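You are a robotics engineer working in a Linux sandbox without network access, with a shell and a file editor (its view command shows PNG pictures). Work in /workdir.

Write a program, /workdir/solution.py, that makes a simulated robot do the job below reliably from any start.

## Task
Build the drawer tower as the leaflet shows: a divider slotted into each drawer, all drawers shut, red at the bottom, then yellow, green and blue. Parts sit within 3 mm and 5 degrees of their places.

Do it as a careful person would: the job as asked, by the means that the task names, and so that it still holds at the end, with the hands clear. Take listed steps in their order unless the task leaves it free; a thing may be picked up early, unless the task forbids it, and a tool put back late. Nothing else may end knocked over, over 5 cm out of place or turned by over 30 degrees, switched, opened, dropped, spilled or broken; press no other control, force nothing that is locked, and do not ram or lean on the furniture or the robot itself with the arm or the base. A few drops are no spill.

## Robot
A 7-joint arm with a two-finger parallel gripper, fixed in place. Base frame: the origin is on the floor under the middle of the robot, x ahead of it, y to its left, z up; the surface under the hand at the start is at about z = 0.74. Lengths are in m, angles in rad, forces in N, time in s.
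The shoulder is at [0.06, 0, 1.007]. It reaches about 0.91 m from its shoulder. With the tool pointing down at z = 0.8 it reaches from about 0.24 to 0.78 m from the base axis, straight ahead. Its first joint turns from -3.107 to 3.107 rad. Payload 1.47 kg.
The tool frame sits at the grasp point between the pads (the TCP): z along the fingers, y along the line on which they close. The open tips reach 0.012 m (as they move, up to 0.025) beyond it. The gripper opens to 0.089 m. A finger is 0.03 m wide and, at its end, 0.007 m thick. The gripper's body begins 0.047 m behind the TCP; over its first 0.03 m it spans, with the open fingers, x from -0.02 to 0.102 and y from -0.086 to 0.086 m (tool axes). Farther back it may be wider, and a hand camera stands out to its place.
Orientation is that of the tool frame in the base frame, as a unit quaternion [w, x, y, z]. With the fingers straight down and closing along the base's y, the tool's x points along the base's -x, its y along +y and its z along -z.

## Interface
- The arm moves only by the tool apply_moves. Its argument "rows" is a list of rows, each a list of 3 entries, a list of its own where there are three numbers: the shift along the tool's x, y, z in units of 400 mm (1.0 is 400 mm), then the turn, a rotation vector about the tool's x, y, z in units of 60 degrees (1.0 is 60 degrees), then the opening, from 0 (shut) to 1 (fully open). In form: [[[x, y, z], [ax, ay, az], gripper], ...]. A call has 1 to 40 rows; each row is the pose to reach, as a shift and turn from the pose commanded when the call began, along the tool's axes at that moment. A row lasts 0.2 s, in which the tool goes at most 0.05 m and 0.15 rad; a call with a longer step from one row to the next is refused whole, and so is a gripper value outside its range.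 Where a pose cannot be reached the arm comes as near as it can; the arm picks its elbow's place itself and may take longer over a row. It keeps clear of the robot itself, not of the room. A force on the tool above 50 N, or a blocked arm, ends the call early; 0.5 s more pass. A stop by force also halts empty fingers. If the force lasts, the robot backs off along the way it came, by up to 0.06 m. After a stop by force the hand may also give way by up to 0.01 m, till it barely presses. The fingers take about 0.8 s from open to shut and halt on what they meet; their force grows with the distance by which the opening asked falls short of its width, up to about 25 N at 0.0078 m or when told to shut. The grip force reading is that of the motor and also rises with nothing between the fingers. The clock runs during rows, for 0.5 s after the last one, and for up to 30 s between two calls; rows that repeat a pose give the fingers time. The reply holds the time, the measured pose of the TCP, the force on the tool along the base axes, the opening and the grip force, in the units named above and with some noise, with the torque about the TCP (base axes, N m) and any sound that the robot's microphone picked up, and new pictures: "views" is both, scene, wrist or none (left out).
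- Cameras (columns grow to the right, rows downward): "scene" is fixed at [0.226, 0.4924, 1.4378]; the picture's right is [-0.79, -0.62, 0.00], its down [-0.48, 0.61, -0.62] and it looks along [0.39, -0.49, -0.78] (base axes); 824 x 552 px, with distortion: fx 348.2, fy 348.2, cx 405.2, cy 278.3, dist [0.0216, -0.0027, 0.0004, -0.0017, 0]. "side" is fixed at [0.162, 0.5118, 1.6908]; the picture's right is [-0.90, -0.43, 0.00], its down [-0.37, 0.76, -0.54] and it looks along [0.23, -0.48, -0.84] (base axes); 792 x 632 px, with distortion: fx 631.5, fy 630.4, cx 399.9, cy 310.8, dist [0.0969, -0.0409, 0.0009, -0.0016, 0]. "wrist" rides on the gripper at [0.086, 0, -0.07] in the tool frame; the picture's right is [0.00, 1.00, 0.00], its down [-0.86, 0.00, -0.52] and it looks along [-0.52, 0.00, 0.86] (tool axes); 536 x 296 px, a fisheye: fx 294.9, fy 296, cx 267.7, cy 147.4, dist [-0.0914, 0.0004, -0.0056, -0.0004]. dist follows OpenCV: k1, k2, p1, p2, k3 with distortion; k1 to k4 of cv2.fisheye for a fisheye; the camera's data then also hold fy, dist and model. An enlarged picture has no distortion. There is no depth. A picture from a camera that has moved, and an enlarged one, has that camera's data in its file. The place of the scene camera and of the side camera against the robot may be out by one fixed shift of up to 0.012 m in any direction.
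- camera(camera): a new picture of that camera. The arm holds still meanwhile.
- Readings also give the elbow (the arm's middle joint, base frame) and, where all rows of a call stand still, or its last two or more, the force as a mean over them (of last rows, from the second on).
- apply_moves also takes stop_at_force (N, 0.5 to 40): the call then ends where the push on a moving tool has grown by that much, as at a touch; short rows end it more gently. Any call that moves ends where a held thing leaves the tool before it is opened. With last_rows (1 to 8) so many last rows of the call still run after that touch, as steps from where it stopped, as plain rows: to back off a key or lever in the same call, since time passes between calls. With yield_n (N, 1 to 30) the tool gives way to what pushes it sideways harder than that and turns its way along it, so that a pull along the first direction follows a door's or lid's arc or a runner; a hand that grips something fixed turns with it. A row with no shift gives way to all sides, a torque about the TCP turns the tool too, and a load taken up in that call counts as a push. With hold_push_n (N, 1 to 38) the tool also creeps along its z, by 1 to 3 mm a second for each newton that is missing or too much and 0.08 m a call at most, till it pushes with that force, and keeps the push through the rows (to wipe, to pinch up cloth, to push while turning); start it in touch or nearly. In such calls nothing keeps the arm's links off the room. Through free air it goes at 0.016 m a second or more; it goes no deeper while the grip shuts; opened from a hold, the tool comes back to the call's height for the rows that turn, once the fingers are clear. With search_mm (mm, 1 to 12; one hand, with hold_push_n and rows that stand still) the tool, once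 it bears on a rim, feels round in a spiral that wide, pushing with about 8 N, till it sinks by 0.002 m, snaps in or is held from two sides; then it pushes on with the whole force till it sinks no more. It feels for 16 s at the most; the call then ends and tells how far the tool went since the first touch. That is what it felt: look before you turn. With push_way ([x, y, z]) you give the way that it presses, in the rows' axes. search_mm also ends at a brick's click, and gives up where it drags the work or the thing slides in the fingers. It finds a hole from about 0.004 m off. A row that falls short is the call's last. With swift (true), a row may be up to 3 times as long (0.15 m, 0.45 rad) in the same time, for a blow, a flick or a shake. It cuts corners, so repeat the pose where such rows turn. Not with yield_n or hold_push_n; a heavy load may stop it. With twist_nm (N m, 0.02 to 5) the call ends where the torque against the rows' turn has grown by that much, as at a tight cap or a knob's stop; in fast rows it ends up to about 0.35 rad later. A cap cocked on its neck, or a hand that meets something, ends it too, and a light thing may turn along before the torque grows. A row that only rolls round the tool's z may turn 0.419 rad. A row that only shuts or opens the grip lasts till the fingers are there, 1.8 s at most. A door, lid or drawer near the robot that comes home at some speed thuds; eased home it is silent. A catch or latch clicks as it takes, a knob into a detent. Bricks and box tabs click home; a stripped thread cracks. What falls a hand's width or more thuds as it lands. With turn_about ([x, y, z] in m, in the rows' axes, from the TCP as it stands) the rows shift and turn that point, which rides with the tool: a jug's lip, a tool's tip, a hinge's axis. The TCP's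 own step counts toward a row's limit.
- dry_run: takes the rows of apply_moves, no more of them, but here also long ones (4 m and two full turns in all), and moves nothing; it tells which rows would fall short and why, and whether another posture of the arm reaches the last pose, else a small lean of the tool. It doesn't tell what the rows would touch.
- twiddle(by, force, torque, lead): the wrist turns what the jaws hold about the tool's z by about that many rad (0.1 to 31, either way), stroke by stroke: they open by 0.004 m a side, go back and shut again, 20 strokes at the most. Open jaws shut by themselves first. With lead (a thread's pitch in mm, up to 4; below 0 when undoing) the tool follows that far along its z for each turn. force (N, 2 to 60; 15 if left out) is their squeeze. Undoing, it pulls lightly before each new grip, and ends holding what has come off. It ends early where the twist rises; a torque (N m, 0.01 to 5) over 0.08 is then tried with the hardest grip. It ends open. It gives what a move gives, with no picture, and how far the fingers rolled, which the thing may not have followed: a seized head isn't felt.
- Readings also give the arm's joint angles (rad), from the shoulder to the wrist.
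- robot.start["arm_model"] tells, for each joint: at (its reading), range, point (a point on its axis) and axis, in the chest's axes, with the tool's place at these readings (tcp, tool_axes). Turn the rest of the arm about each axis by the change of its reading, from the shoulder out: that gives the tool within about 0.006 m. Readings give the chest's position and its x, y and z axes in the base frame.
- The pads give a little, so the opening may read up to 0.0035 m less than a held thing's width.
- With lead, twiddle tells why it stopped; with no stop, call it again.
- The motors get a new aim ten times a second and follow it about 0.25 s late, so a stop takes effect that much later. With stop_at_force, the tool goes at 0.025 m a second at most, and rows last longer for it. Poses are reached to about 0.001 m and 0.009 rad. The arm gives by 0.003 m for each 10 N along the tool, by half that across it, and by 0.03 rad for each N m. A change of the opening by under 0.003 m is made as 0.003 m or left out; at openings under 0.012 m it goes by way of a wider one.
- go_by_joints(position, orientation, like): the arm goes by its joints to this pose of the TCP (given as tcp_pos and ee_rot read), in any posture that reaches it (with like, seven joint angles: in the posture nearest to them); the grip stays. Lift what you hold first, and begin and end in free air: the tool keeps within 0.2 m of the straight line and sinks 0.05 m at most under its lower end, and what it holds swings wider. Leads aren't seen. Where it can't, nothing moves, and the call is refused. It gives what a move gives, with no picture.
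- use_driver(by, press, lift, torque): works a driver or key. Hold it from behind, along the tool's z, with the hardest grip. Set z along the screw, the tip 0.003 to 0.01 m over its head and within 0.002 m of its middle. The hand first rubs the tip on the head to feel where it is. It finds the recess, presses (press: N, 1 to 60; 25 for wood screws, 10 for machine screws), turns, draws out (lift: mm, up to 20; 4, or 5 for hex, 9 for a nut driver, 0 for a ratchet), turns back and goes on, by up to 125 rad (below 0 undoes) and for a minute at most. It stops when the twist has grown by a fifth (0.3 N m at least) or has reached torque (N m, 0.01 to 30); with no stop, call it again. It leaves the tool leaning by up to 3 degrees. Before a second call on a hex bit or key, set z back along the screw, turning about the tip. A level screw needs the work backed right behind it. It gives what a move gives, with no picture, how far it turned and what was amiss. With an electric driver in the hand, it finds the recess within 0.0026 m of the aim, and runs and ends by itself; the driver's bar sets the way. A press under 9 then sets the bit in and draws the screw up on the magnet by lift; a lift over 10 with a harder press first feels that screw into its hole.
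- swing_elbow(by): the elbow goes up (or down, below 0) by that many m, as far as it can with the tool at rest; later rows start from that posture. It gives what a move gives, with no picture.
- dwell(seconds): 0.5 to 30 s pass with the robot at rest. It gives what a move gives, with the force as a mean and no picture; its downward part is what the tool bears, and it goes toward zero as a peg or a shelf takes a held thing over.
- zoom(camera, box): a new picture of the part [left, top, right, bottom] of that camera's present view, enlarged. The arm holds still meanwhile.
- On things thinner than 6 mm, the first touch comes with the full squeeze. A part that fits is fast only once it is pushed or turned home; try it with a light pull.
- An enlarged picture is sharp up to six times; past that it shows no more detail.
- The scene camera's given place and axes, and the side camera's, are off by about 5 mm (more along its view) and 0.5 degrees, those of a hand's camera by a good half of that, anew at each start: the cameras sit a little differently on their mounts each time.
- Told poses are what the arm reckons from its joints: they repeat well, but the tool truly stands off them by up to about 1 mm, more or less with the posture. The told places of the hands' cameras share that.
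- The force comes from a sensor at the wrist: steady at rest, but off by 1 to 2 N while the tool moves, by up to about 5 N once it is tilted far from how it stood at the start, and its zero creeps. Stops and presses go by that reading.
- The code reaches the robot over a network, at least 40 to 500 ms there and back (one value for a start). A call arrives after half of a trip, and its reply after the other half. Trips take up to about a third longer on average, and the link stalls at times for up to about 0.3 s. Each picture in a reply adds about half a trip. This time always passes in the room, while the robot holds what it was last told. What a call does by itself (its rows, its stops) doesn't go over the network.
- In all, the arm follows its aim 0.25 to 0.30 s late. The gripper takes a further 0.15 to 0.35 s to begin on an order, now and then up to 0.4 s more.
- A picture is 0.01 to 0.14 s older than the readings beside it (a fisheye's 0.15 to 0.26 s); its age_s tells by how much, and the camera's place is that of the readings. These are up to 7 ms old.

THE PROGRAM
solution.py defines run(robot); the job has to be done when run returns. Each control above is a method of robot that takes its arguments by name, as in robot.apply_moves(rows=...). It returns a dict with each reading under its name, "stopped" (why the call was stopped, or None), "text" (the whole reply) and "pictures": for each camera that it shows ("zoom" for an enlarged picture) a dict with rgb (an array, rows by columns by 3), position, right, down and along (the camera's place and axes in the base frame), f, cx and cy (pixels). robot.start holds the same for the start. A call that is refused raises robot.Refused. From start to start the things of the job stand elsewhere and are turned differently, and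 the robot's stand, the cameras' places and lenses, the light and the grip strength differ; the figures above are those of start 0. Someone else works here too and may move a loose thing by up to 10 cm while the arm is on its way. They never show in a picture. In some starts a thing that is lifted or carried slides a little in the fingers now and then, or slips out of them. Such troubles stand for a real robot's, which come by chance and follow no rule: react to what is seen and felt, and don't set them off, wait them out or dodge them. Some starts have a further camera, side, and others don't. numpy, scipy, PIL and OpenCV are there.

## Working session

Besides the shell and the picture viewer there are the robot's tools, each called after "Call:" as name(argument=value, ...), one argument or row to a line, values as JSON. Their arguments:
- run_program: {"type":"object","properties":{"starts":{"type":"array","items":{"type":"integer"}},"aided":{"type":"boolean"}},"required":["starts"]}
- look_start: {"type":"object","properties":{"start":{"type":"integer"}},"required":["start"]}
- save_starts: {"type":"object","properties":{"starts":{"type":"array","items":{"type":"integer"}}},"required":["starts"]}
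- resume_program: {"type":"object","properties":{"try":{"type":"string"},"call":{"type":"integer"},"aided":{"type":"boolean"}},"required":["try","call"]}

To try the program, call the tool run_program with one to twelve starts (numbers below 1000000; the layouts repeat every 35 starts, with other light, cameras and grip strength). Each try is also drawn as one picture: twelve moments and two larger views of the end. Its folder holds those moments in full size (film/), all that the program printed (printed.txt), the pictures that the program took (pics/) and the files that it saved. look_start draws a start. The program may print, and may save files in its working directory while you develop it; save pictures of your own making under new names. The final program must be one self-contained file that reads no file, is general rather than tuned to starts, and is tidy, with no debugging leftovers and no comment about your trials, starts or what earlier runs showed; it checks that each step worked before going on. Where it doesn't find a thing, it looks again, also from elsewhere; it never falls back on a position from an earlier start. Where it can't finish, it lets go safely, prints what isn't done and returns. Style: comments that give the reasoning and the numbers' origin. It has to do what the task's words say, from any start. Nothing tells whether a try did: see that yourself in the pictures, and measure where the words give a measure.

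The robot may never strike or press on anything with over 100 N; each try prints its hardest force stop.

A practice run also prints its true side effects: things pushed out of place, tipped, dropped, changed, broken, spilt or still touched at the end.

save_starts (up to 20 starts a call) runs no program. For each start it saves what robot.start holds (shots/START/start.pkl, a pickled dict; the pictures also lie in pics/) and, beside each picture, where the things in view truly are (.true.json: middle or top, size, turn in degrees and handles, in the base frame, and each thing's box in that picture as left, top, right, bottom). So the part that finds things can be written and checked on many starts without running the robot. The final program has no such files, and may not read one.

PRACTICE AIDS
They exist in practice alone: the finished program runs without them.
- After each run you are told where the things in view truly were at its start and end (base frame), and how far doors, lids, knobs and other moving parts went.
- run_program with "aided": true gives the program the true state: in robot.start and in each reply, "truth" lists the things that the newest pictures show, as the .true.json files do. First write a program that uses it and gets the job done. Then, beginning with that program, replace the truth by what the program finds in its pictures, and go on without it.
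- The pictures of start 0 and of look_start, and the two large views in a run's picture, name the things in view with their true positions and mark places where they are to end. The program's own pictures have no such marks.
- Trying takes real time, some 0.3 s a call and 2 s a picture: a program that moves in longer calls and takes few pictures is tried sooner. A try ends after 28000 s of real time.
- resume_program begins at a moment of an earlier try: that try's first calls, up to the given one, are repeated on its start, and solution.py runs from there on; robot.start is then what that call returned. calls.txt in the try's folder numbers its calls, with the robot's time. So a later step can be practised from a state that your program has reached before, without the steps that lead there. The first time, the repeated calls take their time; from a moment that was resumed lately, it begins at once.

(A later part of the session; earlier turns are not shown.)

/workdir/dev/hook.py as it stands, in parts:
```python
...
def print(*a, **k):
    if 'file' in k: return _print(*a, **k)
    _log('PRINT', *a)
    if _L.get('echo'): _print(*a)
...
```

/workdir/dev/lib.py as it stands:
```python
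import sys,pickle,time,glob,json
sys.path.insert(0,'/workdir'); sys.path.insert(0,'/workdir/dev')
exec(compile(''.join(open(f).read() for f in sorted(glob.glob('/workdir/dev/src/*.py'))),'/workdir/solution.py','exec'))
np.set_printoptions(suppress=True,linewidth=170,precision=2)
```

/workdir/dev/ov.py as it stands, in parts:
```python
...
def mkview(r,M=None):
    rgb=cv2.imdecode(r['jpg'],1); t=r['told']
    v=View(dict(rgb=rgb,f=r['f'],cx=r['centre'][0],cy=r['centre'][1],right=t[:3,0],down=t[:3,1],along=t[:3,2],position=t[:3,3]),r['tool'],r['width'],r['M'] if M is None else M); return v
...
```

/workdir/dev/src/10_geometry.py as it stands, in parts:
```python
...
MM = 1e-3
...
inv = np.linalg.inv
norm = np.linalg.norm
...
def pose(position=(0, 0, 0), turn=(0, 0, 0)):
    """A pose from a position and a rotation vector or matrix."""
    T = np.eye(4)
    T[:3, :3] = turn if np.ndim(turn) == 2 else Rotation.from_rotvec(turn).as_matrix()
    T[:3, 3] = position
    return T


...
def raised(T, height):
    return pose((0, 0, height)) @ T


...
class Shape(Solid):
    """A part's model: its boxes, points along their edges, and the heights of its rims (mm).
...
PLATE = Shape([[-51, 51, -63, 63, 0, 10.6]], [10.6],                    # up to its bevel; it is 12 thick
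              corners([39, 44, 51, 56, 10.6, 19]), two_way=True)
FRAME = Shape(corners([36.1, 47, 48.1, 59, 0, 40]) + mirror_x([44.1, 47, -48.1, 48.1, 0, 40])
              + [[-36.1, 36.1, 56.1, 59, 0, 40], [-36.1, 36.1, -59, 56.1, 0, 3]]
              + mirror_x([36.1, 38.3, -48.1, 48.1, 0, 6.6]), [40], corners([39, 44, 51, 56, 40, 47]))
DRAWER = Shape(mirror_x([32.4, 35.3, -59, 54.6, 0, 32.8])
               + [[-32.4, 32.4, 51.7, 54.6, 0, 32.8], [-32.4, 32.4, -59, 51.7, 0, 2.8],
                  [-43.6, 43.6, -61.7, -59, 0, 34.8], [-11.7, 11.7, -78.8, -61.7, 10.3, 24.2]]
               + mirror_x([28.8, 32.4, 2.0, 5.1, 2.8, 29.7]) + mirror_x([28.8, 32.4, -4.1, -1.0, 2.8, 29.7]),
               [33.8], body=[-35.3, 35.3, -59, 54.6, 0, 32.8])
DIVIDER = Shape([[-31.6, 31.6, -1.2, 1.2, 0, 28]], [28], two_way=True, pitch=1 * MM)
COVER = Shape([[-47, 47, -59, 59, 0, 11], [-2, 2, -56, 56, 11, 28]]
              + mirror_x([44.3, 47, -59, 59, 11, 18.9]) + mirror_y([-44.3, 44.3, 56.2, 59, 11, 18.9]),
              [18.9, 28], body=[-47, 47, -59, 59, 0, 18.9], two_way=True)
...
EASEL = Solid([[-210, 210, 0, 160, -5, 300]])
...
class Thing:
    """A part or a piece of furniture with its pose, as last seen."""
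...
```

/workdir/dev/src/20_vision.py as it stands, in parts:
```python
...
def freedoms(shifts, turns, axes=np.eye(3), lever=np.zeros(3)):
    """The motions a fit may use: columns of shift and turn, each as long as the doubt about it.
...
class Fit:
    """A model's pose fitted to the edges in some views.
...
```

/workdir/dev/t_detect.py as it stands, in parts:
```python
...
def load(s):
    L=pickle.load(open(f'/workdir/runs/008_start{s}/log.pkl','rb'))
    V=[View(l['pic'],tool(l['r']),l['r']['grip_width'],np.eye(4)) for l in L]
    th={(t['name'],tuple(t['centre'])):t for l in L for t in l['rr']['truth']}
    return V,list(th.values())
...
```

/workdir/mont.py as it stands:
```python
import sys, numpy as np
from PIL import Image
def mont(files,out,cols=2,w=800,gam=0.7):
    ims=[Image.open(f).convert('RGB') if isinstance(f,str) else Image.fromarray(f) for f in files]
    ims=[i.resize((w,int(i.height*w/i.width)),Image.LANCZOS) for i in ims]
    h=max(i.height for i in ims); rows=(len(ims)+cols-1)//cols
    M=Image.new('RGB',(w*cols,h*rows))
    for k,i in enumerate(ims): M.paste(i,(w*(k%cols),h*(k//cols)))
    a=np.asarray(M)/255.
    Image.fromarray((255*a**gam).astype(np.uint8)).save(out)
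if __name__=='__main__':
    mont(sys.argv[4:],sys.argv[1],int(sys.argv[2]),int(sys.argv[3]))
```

```bash
cd /workdir/runs; sed -n 266,456p 030_start44/log.txt | grep -v "go/travel" | cut -c1-200
```

```text
> build_in yellow drawer  cpu 76
    fit v[83] measure_load drawer m=0.64 seen=0.42 f=405 d [ -0.1  -0.8  -2.4 -33.5   0.   -1. ]
    fit v[83] measure_load drawer m=0.64 seen=0.42 f=405 d [ 0.  -0.  -0.  -0.6  0.  -0.1]
    fit v[83] build_in frame m=0.00 seen=0.00 f=405 d [0. 0. 0. 0. 0. 0.]
  t=467 go/line n=2 z=0.8937 err [-0.   0.2 -0.4  1.4  1.6  2.4] F [-0.3, 0.1, -0.4] w 0.0239 j3 0.03 j6 0.98 j7 -0.49  
  t=468 feel/lower n=6 z=0.8708 err [-0.4 -0.2 -0.3  1.1  3.6  2.4] F [-0.1, 0.0, 0.0] w 0.0239 j3 0.03 j6 0.92 j7 -0.49  
    fit v[84] measure_load drawer m=0.65 seen=0.42 f=426 d [-0.3  0.3 -0.  -3.1 -0.   0.9]
    fit v[84] measure_load drawer m=0.65 seen=0.42 f=426 d [-0.  -0.  -0.  -0.1  0.   0. ]
  t=470 go/line n=2 z=0.8682 err [-0.  -0.1  0.3  0.5  4.6  4.3] F [-0.3, 0.4, -0.2] w 0.0239 j3 0.03 j6 0.91 j7 -0.49  
  t=471 go/settle n=4 z=0.8677 err [-0.5 -0.3 -0.2  2.6  4.9 -1.9] F [-0.2, 0.4, -0.3] w 0.0239 j3 0.03 j6 0.91 j7 -0.49  
  t=474 feel/lower n=12 z=0.8267 err [ 0.5  0.   3.8  1.4 -1.4  0.3] F [-0.3, 0.1, 0.5] w 0.0239 j3 0.02 j6 0.81 j7 -0.49 stopped in row 12: the force on the tool changed by as much as was asked; the 
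    fit v[85] measure_load drawer m=0.66 seen=0.41 f=426 d [ 0.1 -0.1  0.1  2.6 -0.  -0.3]
    fit v[85] measure_load drawer m=0.66 seen=0.41 f=426 d [ 0.   0.   0.   0.1 -0.  -0. ]
  t=476 go/line n=2 z=0.8275 err [-0.1  0.3 -0.1  2.1 -3.8 -0.9] F [-0.1, 0.1, -0.2] w 0.0239 j3 0.02 j6 0.81 j7 -0.48  
  t=477 feel/shut n=3 z=0.8280 err [-0.2 -0.   0.4  1.6  0.1 -0.9] F [-0.2, 0.4, -0.2] w 0.0239 j3 0.03 j6 0.83 j7 -0.48  
    fit v[86] measure_load drawer m=0.65 seen=0.38 f=426 d [-0.3  0.1 -0.2  1.1 -0.   0.4]
    fit v[86] measure_load drawer m=0.65 seen=0.38 f=426 d [-0.  0.  0.  0.  0. -0.]
  t=479 grip/let_go n=2 z=0.8270 err [-0.8 -0.  -0.6  1.6  0.1 -0.9] F [-0.1, 0.3, 0.3] w 0.0377 j3 0.03 j6 0.82 j7 -0.48  
  t=480 go/line n=6 z=0.8725 err [-0.4 -0.4 -0.1 -0.1 -2.1 -0.9] F [-0.1, 0.1, 0.3] w 0.0377 j3 0.03 j6 0.93 j7 -0.48  
    fit v[87] build_in drawer m=0.62 seen=0.42 f=656 d [-0.8 -0.8 -0.4 -0.7  1.1  0. ]
> sight divider   ('grip', array([-0. , -0. , 38.4]), 0.0) cpu 77
  t=482 grip/sight n=2 z=0.8723 err [-0.3 -0.3 -0.2  1.6  0.1 -0.9] F [-0.2, 0.0, 0.2] w 0.0127 j3 0.03 j6 0.93 j7 -0.48  
    fit v[88] sight drawer m=0.67 seen=0.52 f=530 d [-0.8 -0.7  0.   0.   0.  -0.9]
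    fit v[88] sight drawer m=0.68 seen=0.51 f=530 d [-1.  -0.7 -0.3  0.   0.  -0.5]
    fit v[88] sight drawer m=0.69 seen=0.51 f=530 d [-0.1  0.  -0.3  0.   0.   0.4]
> pick divider  ('grip', array([-0. , -0. , 38.4]), 0.0) cpu 77
  t=488 grip/pick n=2 z=0.8966 err [-0.3  0.4  0.   2.4  3.2 -1.9] F [-0.6, 0.3, 0.2] w 0.0127 j3 -0.23 j6 1.21 j7 1.07  
    fit v[89] pick block m=0.67 seen=0.71 f=504 d [ 0.7  0.9 -0.2  0.   0.  -1.3]
    fit v[89] pick block m=0.57 seen=0.71 f=504 d [-0.7 -0.9 -0.2  0.   0.  -1.1]
  t=494 go/line n=2 z=0.8392 err [-0.  -0.8  0.5 -0.  -0.   2.9] F [-0.3, 0.0, 0.0] w 0.0127 j3 -0.43 j6 0.99 j7 0.81  
  t=498 feel/pick n=15 z=0.7816 err [-0.5 -0.3 -0.6  0.4  2.8  2.9] F [-0.3, 0.0, 0.4] w 0.0127 j3 -0.40 j6 0.88 j7 0.79  
  t=499 grip/pick n=2 z=0.7815 err [-0.3 -0.2 -0.7  0.4  2.8  2.9] F [-0.3, 0.0, 0.5] w 0.0023 j3 -0.40 j6 0.88 j7 0.79  
  t=502 go/pick n=10 z=0.8593 err [-0.  -0.4  0.1 -0.  -0.   2.9] F [-0.1, 0.2, 0.1] w 0.0023 j3 -0.44 j6 1.04 j7 0.82  
    fit v[90] measure_load divider m=0.80 seen=0.19 f=778 d [-0.   1.2  0.   0.   0.  -1.5]
> build_in divider  cpu 77
PRINT Setback: a move ended early: stopped in row 15: the held thing left the tool.
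> regroup cpu 78
  t=507 grip/free_hand n=2 z=0.9101 err [ 0.1 -0.4 -0.1  0.   0.   1.3] F [-0.4, 0.2, 0.1] w 0.0127 j3 -0.29 j6 1.22 j7 1.02  
  t=509 go/line n=7 z=0.9701 err [ 0.   0.3 -0.1  0.  -0.   1.3] F [-0.1, 0.1, 0.1] w 0.0127 j3 -0.29 j6 1.37 j7 1.03  
> search divider cpu 78
  t=511 grip/search n=2 z=0.9700 err [ 0.   0.3 -0.2  0.  -0.   1.3] F [-0.2, 0.1, -0.1] w 0.0889 j3 -0.29 j6 1.37 j7 1.03  
PRINT found w 0.50 m 0.55 n 0.74 s 0.46 c 0.05 k 2.0 tilt 1.55 [ 633. -338.  741.]
> survey cpu 82
  t=532 grip/survey n=2 z=0.9471 err [ 0.   0.2 -0.2 -1.2 -1.6 -0.4] F [-0.3, 0.0, 0.2] w 0.0889 j3 0.29 j6 1.25 j7 -2.06  
    fit v[95, 96, 97, 98, 99, 100, 101, 102, 103, 104] find_tower frame m=0.65 seen=2.29 f=335 d [-0.2  0.3  0.   0.   0.  -0.3]
  M [ 1.2 -0.5 -0.4 -0.2 -0.3  6.1] [('leaflet', [982.6, -117.1], -89.5), ('plate', [705.9, -90.2], -74.1), ('frame', [706.8, -89.8], -74.1), ('red drawer', [694.6, -92.1], -74.2), ('divider', [706.8,
> stand_up divider  cpu 93
> lay_out divider  cpu 93
> reach_down divider  ('grip', array([ 0.1, 21.4, 19.2]), 0.0) cpu 96
  t=587 grip/reach_down n=2 z=1.0606 err [0.2 0.2 0.4 0.9 0.2 0.5] F [-0.2, 0.3, -0.2] w 0.0699 j3 0.03 j6 1.16 j7 0.73  
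    fit v[105] reach_down divider m=0.79 seen=0.67 f=954 d [  0.3   0.   -1.   -0.1 -19.3  -0.4]
  t=595 go/line n=2 z=0.8027 err [-0.2 -0.6  0.2 -2.6 -0.4 -0. ] F [-0.2, 0.2, 0.3] w 0.0699 j3 0.32 j6 0.82 j7 -0.55  
  t=598 feel/reach_down n=12 z=0.7597 err [-0.3 -0.6  1.8 -0.6 -0.3  0.1] F [-0.2, 0.2, 1.0] w 0.0699 j3 0.30 j6 0.74 j7 -0.55 stopped in row 12: the force on the tool changed by as much as was asked;
  t=599 reach_down/w n=1 z=0.7597 err [ 0.1 -0.2  0.6 -0.5 -2.3  0.1] F [-0.3, 0.0, 2.1] w 0.0699 j3 0.30 j6 0.74 j7 -0.55  
  t=601 grip/reach_down n=2 z=0.7618 err [ 1.   0.7  2.7  3.2 -0.2  2.4] F [-0.2, 0.6, 5.2] w 0.0632 j3 0.30 j6 0.75 j7 -0.55  
  t=603 go/line n=9 z=0.8362 err [0.3 0.8 0.1 1.2 1.7 2.3] F [-0.1, 0.1, 0.5] w 0.0632 j3 0.32 j6 0.89 j7 -0.56  
  t=609 swing j3 0.75 -> 0.61 [-0.2 -0.1 -0.1] 
> set_down cpu 97
  t=614 feel/set_down n=20 z=0.7623 err [ 0.1  0.   1.5 -1.4  1.5 -1.3] F [-0.1, 0.2, 0.7] w 0.0632 j3 0.53 j6 0.72 j7 -1.95 stopped in row 20: the force on the tool changed by as much as was asked; t
  t=616 grip/let_go n=2 z=0.7623 err [ 0.   0.1  0.  -1.4  1.5 -1.3] F [-0.2, 0.2, 0.4] w 0.0707 j3 0.53 j6 0.72 j7 -1.95  
  t=618 go/line n=6 z=0.8072 err [-0.1 -0.1 -0.1 -1.4  1.5 -1.3] F [-0.2, 0.1, 0.2] w 0.0707 j3 0.57 j6 0.81 j7 -1.98  
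  t=619 swing j3 0.57 -> 0.32 [-0.1 -0.2  0. ] 
> search divider cpu 97
  t=620 grip/search n=2 z=0.8071 err [-0.1 -0.2 -0.2 -1.4  1.5 -1.3] F [-0.2, 0.1, 0.2] w 0.0889 j3 0.32 j6 0.81 j7 -2.09  
PRINT found w 0.65 m 0.63 n 0.84 s 0.73 c 0.04 k 2.0 tilt 1.57 [ 505. -232.  741.]
> stand_up divider  cpu 100
> reach_down divider  ('grip', array([-0. , 25. , 29.3]), 0.0) cpu 101
  t=649 grip/reach_down n=2 z=0.9298 err [ 0.1 -0.2 -0.1 -5.8  2.4  1.6] F [-0.2, 0.3, 0.1] w 0.0697 j3 -0.08 j6 1.01 j7 -2.16  
  t=662 swing j3 1.95 -> 2.75 [ 0.1 -0.1  0.5] 
    fit v[110] reach_down divider m=0.70 seen=0.67 f=979 d [-0.8  0.   1.4  0.  -3.1  0. ]
  t=663 go/line n=2 z=0.8065 err [ 0.4  0.3  0.3  1.9 -2.6  3.5] F [-0.5, 0.4, -0.5] w 0.0697 j3 2.75 j6 0.89 j7 2.50  
  t=664 swing j3 2.75 -> 2.75 [-0.1  0.  -0.1] 
  t=667 feel/reach_down n=12 z=0.7633 err [-0.1 -0.3  2.4  0.6 -0.2 -1. ] F [-0.6, 0.6, 0.2] w 0.0697 j3 2.43 j6 0.67 j7 2.50 stopped in row 12: the force on the tool changed by as much as was asked; 
  t=668 reach_down/w n=1 z=0.7632 err [ 0.  -0.1  1.2  0.6 -0.2 -1. ] F [-0.9, 0.5, 2.4] w 0.0697 j3 2.43 j6 0.67 j7 2.50  
  t=670 grip/reach_down n=2 z=0.7642 err [ 0.3  0.6  2.2 -6.4 -2.2 -4.7] F [-1.7, 1.1, 5.7] w 0.0632 j3 2.43 j6 0.68 j7 2.50  
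  t=672 go/line n=9 z=0.8383 err [ 0.   0.2 -0.7 -3.2 -1.6 -3.5] F [-0.6, 0.3, -0.5] w 0.0632 j3 2.34 j6 0.80 j7 2.36  
  t=673 swing j3 2.34 -> 2.53 [0.4 0.2 0.2] 
PRINT Setback: a move ended early: stopped in row 5: the held thing left the tool.
> regroup cpu 101
  t=676 grip/free_hand n=2 z=0.8388 err [ 0.2  0.5 -0.3 -0.   0.  -0. ] F [-0.4, 0.2, -0.4] w 0.0172 j3 2.38 j6 0.69 j7 1.93  
  t=678 go/line n=8 z=0.8991 err [ 0.  -0.7  0.  -0.   0.  -0. ] F [-0.2, 0.4, -0.7] w 0.0172 j3 2.25 j6 0.84 j7 1.85  
  t=679 swing j3 2.25 -> 2.25 [-0.2  0.  -0.2] 
> search divider cpu 101
  t=681 grip/search n=2 z=0.8989 err [-0.  -0.5 -0.1 -0.   0.  -0. ] F [-0.3, 0.4, -0.6] w 0.0889 j3 2.25 j6 0.84 j7 1.85  
  t=685 travel/sweep n=15 z=1.1002 err [-0.2  1.1  0.2 -4.3 -1.1 -3. ] F [0.0, 0.1, 0.0] w 0.0889 j3 2.20 j6 1.48 j7 1.36  
PRINT found w 0.60 m 0.63 n 0.75 s 0.68 c 0.05 k 2.0 tilt 1.54 [ 496. -274.  741.]
> survey cpu 105
  t=710 grip/survey n=2 z=0.9304 err [ 0.1  0.2  0.3 -1.1 -4.3 -2.5] F [-0.2, 0.1, 0.1] w 0.0889 j3 0.26 j6 1.00 j7 -2.13  
  t=736 swing j3 0.66 -> 0.49 [-0.1  0.2 -0.2] 
  t=740 swing j3 0.62 -> 0.37 [ 0.1  0.1 -0.5] 
    fit v[115, 116, 117, 118, 119, 120, 121, 122, 123, 124] find_tower frame m=0.66 seen=2.28 f=335 d [-0.5  0.   0.   0.   0.  -1.4]
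  M [ 1.2 -0.5 -0.4 -0.2 -0.3  6.1] [('leaflet', [982.6, -117.1], -89.5), ('plate', [705.9, -90.2], -74.1), ('frame', [706.8, -89.8], -74.1), ('red drawer', [694.6, -92.1], -74.2), ('divider', [706.8,
> stand_up divider  cpu 115
> reach_down divider  ('grip', array([-0. , 25. , 29.3]), 0.0) cpu 115
  t=762 grip/reach_down n=2 z=1.0596 err [ 0.  -0.2 -0.3 -0.1 -3.8  3.8] F [0.1, 0.2, 0.0] w 0.0699 j3 -0.04 j6 1.16 j7 0.76  
    fit v[125] reach_down divider m=0.66 seen=0.67 f=980 d [0.6 0.  2.1 0.  4.1 0. ]
  t=769 go/line n=2 z=0.8066 err [ 0.1 -0.3  0.4  2.3 -2.4 -4.5] F [-0.3, 0.3, -0.3] w 0.0699 j3 0.08 j6 1.06 j7 2.52  
  t=772 feel/reach_down n=12 z=0.7616 err [ 0.6  0.   0.7  1.7 -1.7 -3.3] F [-0.6, 0.4, 0.2] w 0.0699 j3 0.07 j6 1.04 j7 2.62 stopped in row 12: the force on the tool changed by as much as was asked; 
  t=773 reach_down/w n=1 z=0.7615 err [ 0.1  0.   1.2  0.5 -0.4 -3.9] F [-0.6, 0.2, 2.0] w 0.0699 j3 0.07 j6 1.04 j7 2.62  
  t=775 grip/reach_down n=2 z=0.7626 err [ 0.5  1.2  2.3 -3.8  3.  -0.9] F [-0.5, 1.4, 4.6] w 0.0632 j3 0.07 j6 1.05 j7 2.61  
  t=777 go/line n=9 z=0.8373 err [-0.4  0.1 -0.  -2.6  1.7 -0.2] F [-0.4, 0.6, -0.7] w 0.0632 j3 0.07 j6 1.07 j7 2.45  
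    fit v[126] measure_load divider m=0.86 seen=0.59 f=815 d [ 0.4 -0.8 -1.2  2.2  0.  -1.3]
    fit v[126] measure_load divider m=0.87 seen=0.60 f=815 d [-0.1 -0.3 -0.1 18.8  0.1 -1.6]
  t=785 go/line n=5 z=0.7828 err [-0.2 -0.3 -0.1 -0.8  1.3 -1.4] F [0.0, 0.1, 0.5] w 0.0632 j3 0.34 j6 0.85 j7 0.97  
> set_down cpu 116
  t=786 feel/set_down n=3 z=0.7729 err [-0.1 -0.   1.9  0.1 -0.4 -1.7] F [-0.3, -0.1, 1.2] w 0.0632 j3 0.34 j6 0.83 j7 0.96 stopped in row 3: the force on the tool changed by as much as was asked; the
  t=788 grip/let_go n=2 z=0.7729 err [ 0.   0.   0.   0.1 -0.4 -1.7] F [-0.2, -0.2, 0.6] w 0.0699 j3 0.34 j6 0.83 j7 0.96  
  t=790 go/line n=6 z=0.8181 err [ 0.3  0.1  0.2 -0.8  1.3 -1.4] F [-0.1, -0.1, 0.6] w 0.0705 j3 0.34 j6 0.92 j7 1.00  
> search divider cpu 116
  t=791 grip/search n=2 z=0.8181 err [ 0.2  0.2  0.1 -0.8  1.3 -1.4] F [0.0, -0.1, 0.6] w 0.0889 j3 0.34 j6 0.92 j7 1.00  
PRINT found w 0.55 m 0.64 n 0.60 s 0.75 c 0.04 k 2.0 tilt 0.01 [ 506. -234.  754.]
> sight divider   ('grip', array([ 0. ,  0. , 38.4]), 0.0) cpu 122
  t=816 grip/sight n=2 z=0.9300 err [ 0.2  0.2  0.  -0.   0.  -2.8] F [-0.1, 0.1, -0.1] w 0.0133 j3 0.44 j6 1.01 j7 -2.11  
    fit v[131] sight drawer m=0.69 seen=0.51 f=532 d [0.  0.4 0.  0.  0.  0. ]
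    fit v[131] sight drawer m=0.69 seen=0.51 f=532 d [ 0.   0.4 -0.   0.   0.   0.1]
    fit v[131] sight drawer m=0.69 seen=0.51 f=532 d [-0.   0.  -0.   0.   0.   0.1]
> pick divider  ('grip', array([ 0. ,  0. , 38.4]), 0.0) cpu 123
  t=825 grip/pick n=2 z=0.8958 err [ 0.2 -0.3 -0.2 -0.4  2.8  4.2] F [0.1, 0.0, 0.1] w 0.0133 j3 0.05 j6 1.20 j7 1.18  
    fit v[132] pick divider m=0.78 seen=0.75 f=972 d [-0.4 -0.1 -0.  -0.   0.  -0.7]
  t=831 go/line n=2 z=0.8353 err [-0.4  0.3  0.3  1.4 -2.5  3.7] F [0.3, -0.2, 0.0] w 0.0133 j3 0.11 j6 0.77 j7 0.06  
  t=835 feel/pick n=15 z=0.7781 err [ 0.3  0.2 -0.3  3.9 -1.   3.7] F [-0.3, -0.1, 0.1] w 0.0133 j3 0.09 j6 0.63 j7 0.07  
  t=836 grip/pick n=2 z=0.7783 err [ 0.3  0.1 -0.1  1.4 -2.5  3.7] F [-0.3, 0.2, 0.3] w 0.0023 j3 0.09 j6 0.63 j7 0.07  
    fit v[133] measure_load divider m=0.62 seen=0.19 f=780 d [-0.  -0.7  0.  -0.   0.  -0.7]
  t=839 go/pick n=10 z=0.8554 err [-0.2 -0.  -0.   3.9 -1.   3.7] F [-0.1, 0.1, 0.0] w 0.0023 j3 0.10 j6 0.82 j7 0.05  
    fit v[134] measure_load divider m=0.85 seen=0.19 f=779 d [ 0.  -0.5  0.   0.  -0.  -0.6]
> build_in divider  cpu 123
    fit v[135] measure_load divider m=0.85 seen=0.19 f=779 d [ 0.  -1.2  0.  -0.  -0.  -1.3]
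    fit v[135] build_in drawer m=0.77 seen=0.14 f=779 d [-0.5 -0.3  0.   0.   0.  -0.1]
  t=846 go/line n=2 z=0.8963 err [-0.2 -0.3  0.3 -1.  -2.8  4.4] F [-0.2, -0.1, 0.1] w 0.0023 j3 0.10 j6 1.19 j7 1.19  
  t=847 feel/lower n=6 z=0.8724 err [-0.1 -0.1 -0.6 -1.  -2.8  4.4] F [-0.1, 0.0, 0.2] w 0.0023 j3 0.09 j6 1.14 j7 1.19  
    fit v[136] measure_load divider m=0.45 seen=0.25 f=779 d [ 0.   0.9  0.  -0.   0.  -0.7]
  t=849 go/line n=2 z=0.8702 err [ 0.6  0.1  0.2 -1.  -2.8 -5. ] F [-0.1, 0.0, -0.1] w 0.0023 j3 0.09 j6 1.13 j7 1.20  
  t=850 go/settle n=4 z=0.8700 err [ 0.6  0.2 -0.  -1.  -2.8 -5. ] F [0.0, -0.1, 0.1] w 0.0023 j3 0.09 j6 1.13 j7 1.20  
  t=852 go/settle n=4 z=0.8702 err [-0.4 -0.6  0.2 -1.  -2.8 -5. ] F [-0.2, 0.1, -0.1] w 0.0023 j3 0.09 j6 1.13 j7 1.20  
  t=853 go/settle n=4 z=0.8697 err [-0.   0.1 -0.3 -1.  -2.8 -2.2] F [-0.2, -0.1, 0.0] w 0.0023 j3 0.09 j6 1.13 j7 1.20  
  t=856 feel/lower n=10 z=0.8355 err [ 0.5  0.4  3.5 -1.  -2.8 -2.2] F [0.0, 0.3, 0.6] w 0.0023 j3 0.08 j6 1.05 j7 1.20 stopped in row 10: the force on the tool changed by as much as was asked; the co
    fit v[137] measure_load divider m=0.00 seen=0.00 f=780 d [ 0.  -1.4  0.  -0.   0.  -0.4]
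  t=857 grip/let_go n=2 z=0.8355 err [-0.2 -0.1  0.  -1.  -2.8 -2.2] F [-0.3, 0.3, 0.0] w 0.0127 j3 0.08 j6 1.05 j7 1.20  
  t=859 go/line n=6 z=0.8806 err [-0.3 -0.   0.1 -1.  -2.8 -2.2] F [-0.2, 0.0, 0.1] w 0.0127 j3 0.08 j6 1.15 j7 1.19  
    fit v[138] build_in divider m=0.80 seen=0.48 f=933 d [ 0.1 -1.8  0.1 -2.3 -6.  -0.6]
> sight frame   ('grip', array([-45.6,   0. ,  42.5]), 0.0) cpu 125
  t=861 grip/sight n=2 z=0.8804 err [-0.2 -0.1 -0.1 -1.  -2.8 -2.2] F [-0.2, -0.1, 0.0] w 0.0127 j3 0.08 j6 1.15 j7 1.19  
```

```bash
cd /workdir/runs; for d in 030_start*; do echo "$d: $(grep -E 'fit v.* build_in (divider|drawer)' $d/log.txt | awk '{ if ($4=="divider" || $6 ~ /seen=0.(3|4|5)/) print }' | sed -E 's/.*build_in (d[a-z]+) .* d \[ *([-0-9.]+) +([-0-9.]+) +([-0-9.]+).*/\1 \2 \3/' | sed 's/divider/v/; s/drawer/ | D/' | tr '\n' ' ')"; done
```

```text
030_start35:  | D 0. -0.2 v -0.3 0.4  | D 0.8 -0.5 v -0.4 -0.5  | D 0.2 -0. v -0.7 0.8  | D 0.1 -0.2 v -0.3 0.2 
030_start36:  | D 0. -0.3 v 0.5 0.2  | D 0.1 -0.7 v 0. -0.2  | D 0. 0.1 v 0.2 -0.6  | D -0.1 0.2 v -0. 0.6 
030_start37:  | D -0.9 -0.1 v 0.2 0.1  | D 0.3 0. v 0.1 0.3  | D 0.4 -0.7 v 0.1 -0.3  | D 0.2 -0.1 v -0. 0.3 
030_start38:  | D 0.3 -0.6 v -0.4 0.1  | D -0.1 -0.3 v -0.3 0.3  | D 0.2 -0.5 v -0.3 -0.1  | D 0.1 0.1 v -0.4 0.6 
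030_start39:  | D 0.9 -0.3 v -0.4 -0.2  | D 0.2 -0.6 v -0. 0.4  | D 0. -0.7 v 0. 0.1  | D -0.2 0.6 v -0.2 -0. 
030_start40:  | D -0.4 -0.3 v -0.3 -0.9  | D 0.2 -0.2 v -0.4 0.4  | D -0.3 0.2 v -0.4 0.6  | D -0.8 -0.2 v -0.3 0.4 
030_start41:  | D -0.2 -0.5 v -0.2 0.5  | D 0.1 -0.9 v -0. -0.7  | D 0.6 -0.1 v 0.1 0.6  | D 0.7 -0.3 v 0.4 0.1 
030_start42:  | D 0.1 0.1 v -0.3 -0.1  | D -0.4 -0.3 v 0.1 -0.2  | D 0.3 -0.8 v 0. 0.7  | D 0.8 0. v 0. 0.3 
030_start43:  | D 0.6 -0.3 v 0.1 0.4  | D -0.3 -0. v 0.1 0.3  | D 1.2 -0.4 v 0. 0.4  | D 0.3 -0.5 v 0.1 0.2 
030_start44:  | D -0.9 -0.1 v -0.1 0.4  | D -0.8 -0.8 v 0.1 -1.8  | D -0.1 -0.5 v -0.4 -0.3  | D 0. -0.1 v -0.2 0.2 
```

```bash
cd /workdir/dev; cat ov.py sub.py; ls; cd ../runs; for d in 030_start3[5-9] 030_start44; do echo $d; grep -E "measure_load divider|> pick divider" $d/log.txt | sed -E 's/> pick.*/\n/; s/.*m=([0-9.]+) seen=([0-9.]+).* d \[ *([-0-9.]+) +([-0-9.]+) +([-0-9.]+) .*/ \4(\1)/' | tr -d '\n' | sed 's/$/\n/' ; done
```

```text
from lib import *
from mont import mont
def mkview(r,M=None):
    rgb=cv2.imdecode(r['jpg'],1); t=r['told']
    v=View(dict(rgb=rgb,f=r['f'],cx=r['centre'][0],cy=r['centre'][1],right=t[:3,0],down=t[:3,1],along=t[:3,2],position=t[:3,3]),r['tool'],r['width'],r['M'] if M is None else M); return v
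def draw(r,up=2,raw=False):
    v=mkview(r); im=(255*(v.rgb/255.)**.6).astype(np.uint8); im=cv2.resize(im,None,fx=up,fy=up,interpolation=cv2.INTER_CUBIC)
    last={}
    for f in r['fits']:
        if f[0] not in last or f[4]>last[f[0]][4]: last[f[0]]=f
    ths=[Thing(n,Shape(b,[0],pitch=1.5*MM),T) for n,b,T0,T,m in last.values()]
    for t,c in zip([] if raw else ths,[(255,0,255),(0,255,255),(255,255,0)]):
        P=apply(t.T,t.shape.points); s=v.shows(P,ths)
        for u in (v.project(P[s])+.5)*up-.5: cv2.circle(im,tuple(np.rint(u*8).astype(int)),6,c,-1,cv2.LINE_AA,3)
    cv2.putText(im,f"{r['id']} {r['by']}",(5,25),0,.9,(255,255,255),2)
    return im
if __name__=='__main__':
    V=pickle.load(open(glob.glob(f'/workdir/runs/{sys.argv[1]}')[0]+'/views.pkl','rb')); ids=sys.argv[2:]
    mont([draw(V[int(i.rstrip('r'))],raw=i.endswith('r')) for i in ids],'/workdir/m1.png',2 if len(ids)<=4 else 3,560 if len(ids)<=4 else 480,1)
def sub(path, old, new, count=1):
    path='/workdir/dev/src/'+path if '/' not in path else path
    s=open(path).read()
    assert old in s, (path, old[:70])
    open(path,'w').write(s.replace(old,new,count))
def between(path, a, b, new):
    path='/workdir/dev/src/'+path if '/' not in path else path
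    s=open(path).read(); i=s.index(a); j=s.index(b,i+1) if b else len(s)
    open(path,'w').write(s[:i]+new+s[j:])
G,V,F,A,P,R,J='10_geometry.py','20_vision.py','25_fallen.py','30_arm.py','40_plan.py','45_rescue.py','50_job.py'
M1.pkl
M12.pkl
M13.pkl
M16.pkl
M17.pkl
M19.pkl
M2.pkl
M4.pkl
M5.pkl
M8.pkl
a.py
base.py
dims.pkl
dims.py
dims2.py
e1.py
e2.py
e3.py
e4.py
e5.py
ev.sh
hook.py
lib.py
old
ov.py
scen_div.py
scen_inj.py
scen_over.py
scen_pinch.py
scen_prof.py
scen_tumble.py
slides.py
src
sub.py
t_base.py
t_detect.py
t_fall.py
t_find.py
t_high.py
t_kin.py
t_leaf.py
t_leaf2.py
t_p2.py
t_p3.py
t_plan.py
t_res.py
t_st.py
t_str.py
t_up.py
t_up2.py
v1.py
030_start35
 0.4(0.88) 0.5(0.69) 0.6(0.77) 0.5(0.56) 0.7(0.88) 0.4(0.72) 0.3(0.77) 0.6(0.50) 0.6(0.87) 0.6(0.63) 0.7(0.74) 0.5(0.40) 0.2(0.87) 0.4(0.89) 0.1(0.89) 1.(0.65) 0.6(0.86) 0.2(0.67) 0.2(0.74) 0.3(0.54)
030_start36
 0.9(0.88) 0.9(0.82) 0.8(0.85) 0.9(0.86) 0.8(0.85) 0.6(0.87) 0.8(0.89) 0.5(0.87) 0.9(0.87) 0.7(0.79) 0.8(0.83) 0.(0.00) 1.(0.87) 0.7(0.73) 0.5(0.78) 0.8(0.00)
030_start37
 0.4(0.87) -0.1(0.79) 0.(0.81) -0.1(0.79) 0.(0.87) -0.1(0.86) -0.3(0.91) -0.1(0.67) 0.8(0.85) 0.1(0.71) 0.2(0.73) 0.2(0.63) 0.2(0.89) -0.3(0.80) -0.2(0.86) -0.1(0.69)
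030_start38
 -0.4(0.80) -0.6(0.78) -0.6(0.78) -0.6(0.75) -0.7(0.81) -0.7(0.83) -0.5(0.83) -0.5(0.61) -1.(0.86) -0.7(0.68) -0.9(0.73) -0.6(0.44) -1.1(0.85) -0.9(0.68) -0.8(0.74) -1.1(0.57)
030_start39
 -0.9(0.90) -0.7(0.77) -1.(0.82) -0.7(0.69) -0.8(0.85) -1.(0.82) -0.9(0.89) -0.6(0.23) -0.9(0.86) -0.8(0.70) -0.7(0.83) -0.(0.00) -0.7(0.86) -0.6(0.80) -1.(0.87) -0.5(0.72) -0.7(0.73) -0.8(0.89) -0.9(0.74) -1.(0.76) -1.(0.74)
030_start44
 0.8(0.88) 0.7(0.80) 0.7(0.83) 0.8(0.61) 1.2(0.80) -0.8(0.86) -0.3(0.87) -0.7(0.62) -0.5(0.85) -1.2(0.85) 0.9(0.45) -1.4(0.00) 1.1(0.87) 1.1(0.67) 1.2(0.78) 1.2(0.66) 1.(0.85) -0.9(0.37) 1.2(0.77) 1.(0.70)
```

```bash
cd /workdir/dev; cat lib.py; cat > t_shut.py <<'EOF'
from ov import *
SH={'frame':FRAME,'plate':PLATE,'divider':DIVIDER,'cover':COVER}
for d in sorted(glob.glob('/workdir/runs/030_start*')):
    V=pickle.load(open(d+'/views.pkl','rb')); out=[]
    for r in V:
        if r['by']!='sight': continue
        th=[Thing(n,SH.get(n,DRAWER) if n not in('leaflet','block') else (EASEL if n=='leaflet' else Shape(b,[0])),T) for n,b,T in r['things']]
        pl=th[1]; tw=[t for t in th[1:] if norm((t.middle-pl.middle)[:2])<0.03]
        if tw[-1].shape not in (DIVIDER,DRAWER): continue
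        fr=[t for t in tw if t.shape is FRAME][-1]; dr=[t for t in tw if t.shape is DRAWER][-1]
        v=[mkview(r)]; oth=lambda x:[t for t in th if t is not x]
        f=Fit(FRAME,fr.T,v,freedoms([3*MM,3*MM,1.5*MM],[0,0,.02]),oth(fr))
        home=raised(f.T,3*MM)
        g=Fit(DRAWER,home@pose((0,-4*MM,0)),v,freedoms([MM,6*MM,0.5*MM],[0,0,.005],home[:3,:3]),oth(dr))
        out.append('%s%.1f(%.2f %.2f)'%('|' if tw[-1].shape is DRAWER else '',-(inv(home)@g.T)[1,3]*1e3,f.match,g.match))
    print(d[-2:],' '.join(out))
EOF
OMP_NUM_THREADS=1 python3 t_shut.py
```

```text
import sys,pickle,time,glob,json
sys.path.insert(0,'/workdir'); sys.path.insert(0,'/workdir/dev')
exec(compile(''.join(open(f).read() for f in sorted(glob.glob('/workdir/dev/src/*.py'))),'/workdir/solution.py','exec'))
np.set_printoptions(suppress=True,linewidth=170,precision=2)
35 |0.5(0.77 0.68) 0.3(0.76 0.72) |0.6(0.65 0.74) 1.0(0.72 0.74) |0.5(0.66 0.71) 0.2(0.73 0.73) |0.6(0.67 0.70) |0.6(0.67 0.70) 0.6(0.64 0.73)
36 |0.5(0.82 0.76) 0.4(0.86 0.79) |0.8(0.77 0.78) 0.9(0.82 0.82) |0.8(0.67 0.76) 1.2(0.80 0.77) |0.6(0.75 0.77) 0.3(0.75 0.73)
37 |0.5(0.80 0.70) 0.3(0.83 0.72) |0.4(0.69 0.68) 0.4(0.73 0.78) |0.7(0.57 0.64) 0.7(0.76 0.73) |0.5(0.60 0.62) 0.9(0.63 0.69)
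38 |0.5(0.78 0.69) 0.5(0.78 0.66) |0.6(0.74 0.72) 0.4(0.69 0.71) |0.6(0.66 0.70) 0.7(0.75 0.71) |0.7(0.71 0.70) 0.3(0.66 0.68)
39 |0.5(0.81 0.73) 0.9(0.81 0.73) |0.5(0.71 0.69) 0.4(0.79 0.72) |0.6(0.69 0.69) 0.4(0.80 0.70) |0.3(0.67 0.68) |0.3(0.53 0.70) 0.6(0.67 0.64)
40 |0.4(0.80 0.69) 1.2(0.78 0.67) |0.2(0.71 0.74) 0.4(0.75 0.75) |0.2(0.66 0.70) 0.2(0.72 0.71) |0.3(0.72 0.73) 0.3(0.72 0.67)
41 |0.6(0.81 0.70) 0.4(0.80 0.76) |0.9(0.77 0.76) 1.3(0.79 0.76) |0.5(0.81 0.73) 0.4(0.77 0.79) |0.5(0.71 0.73) 0.5(0.74 0.74)
42 |0.5(0.70 0.55) 0.7(0.72 0.66) |0.5(0.58 0.61) 0.9(0.74 0.74) |1.1(0.59 0.57) 0.7(0.69 0.68) |0.4(0.64 0.65) -0.0(0.63 0.60)
43 |0.5(0.83 0.74) 0.2(0.86 0.76) |0.3(0.75 0.74) 0.1(0.70 0.75) 0.3(0.80 0.82) |0.8(0.64 0.75) 0.5(0.69 0.73) |0.6(0.65 0.66) 0.4(0.71 0.76)
44 |0.8(0.78 0.67) 0.7(0.82 0.73) |1.0(0.72 0.69) |0.9(0.71 0.69) 2.4(0.74 0.75) |0.5(0.60 0.68) 0.7(0.72 0.65) |0.5(0.59 0.67) -1.0(0.66 0.54)
```

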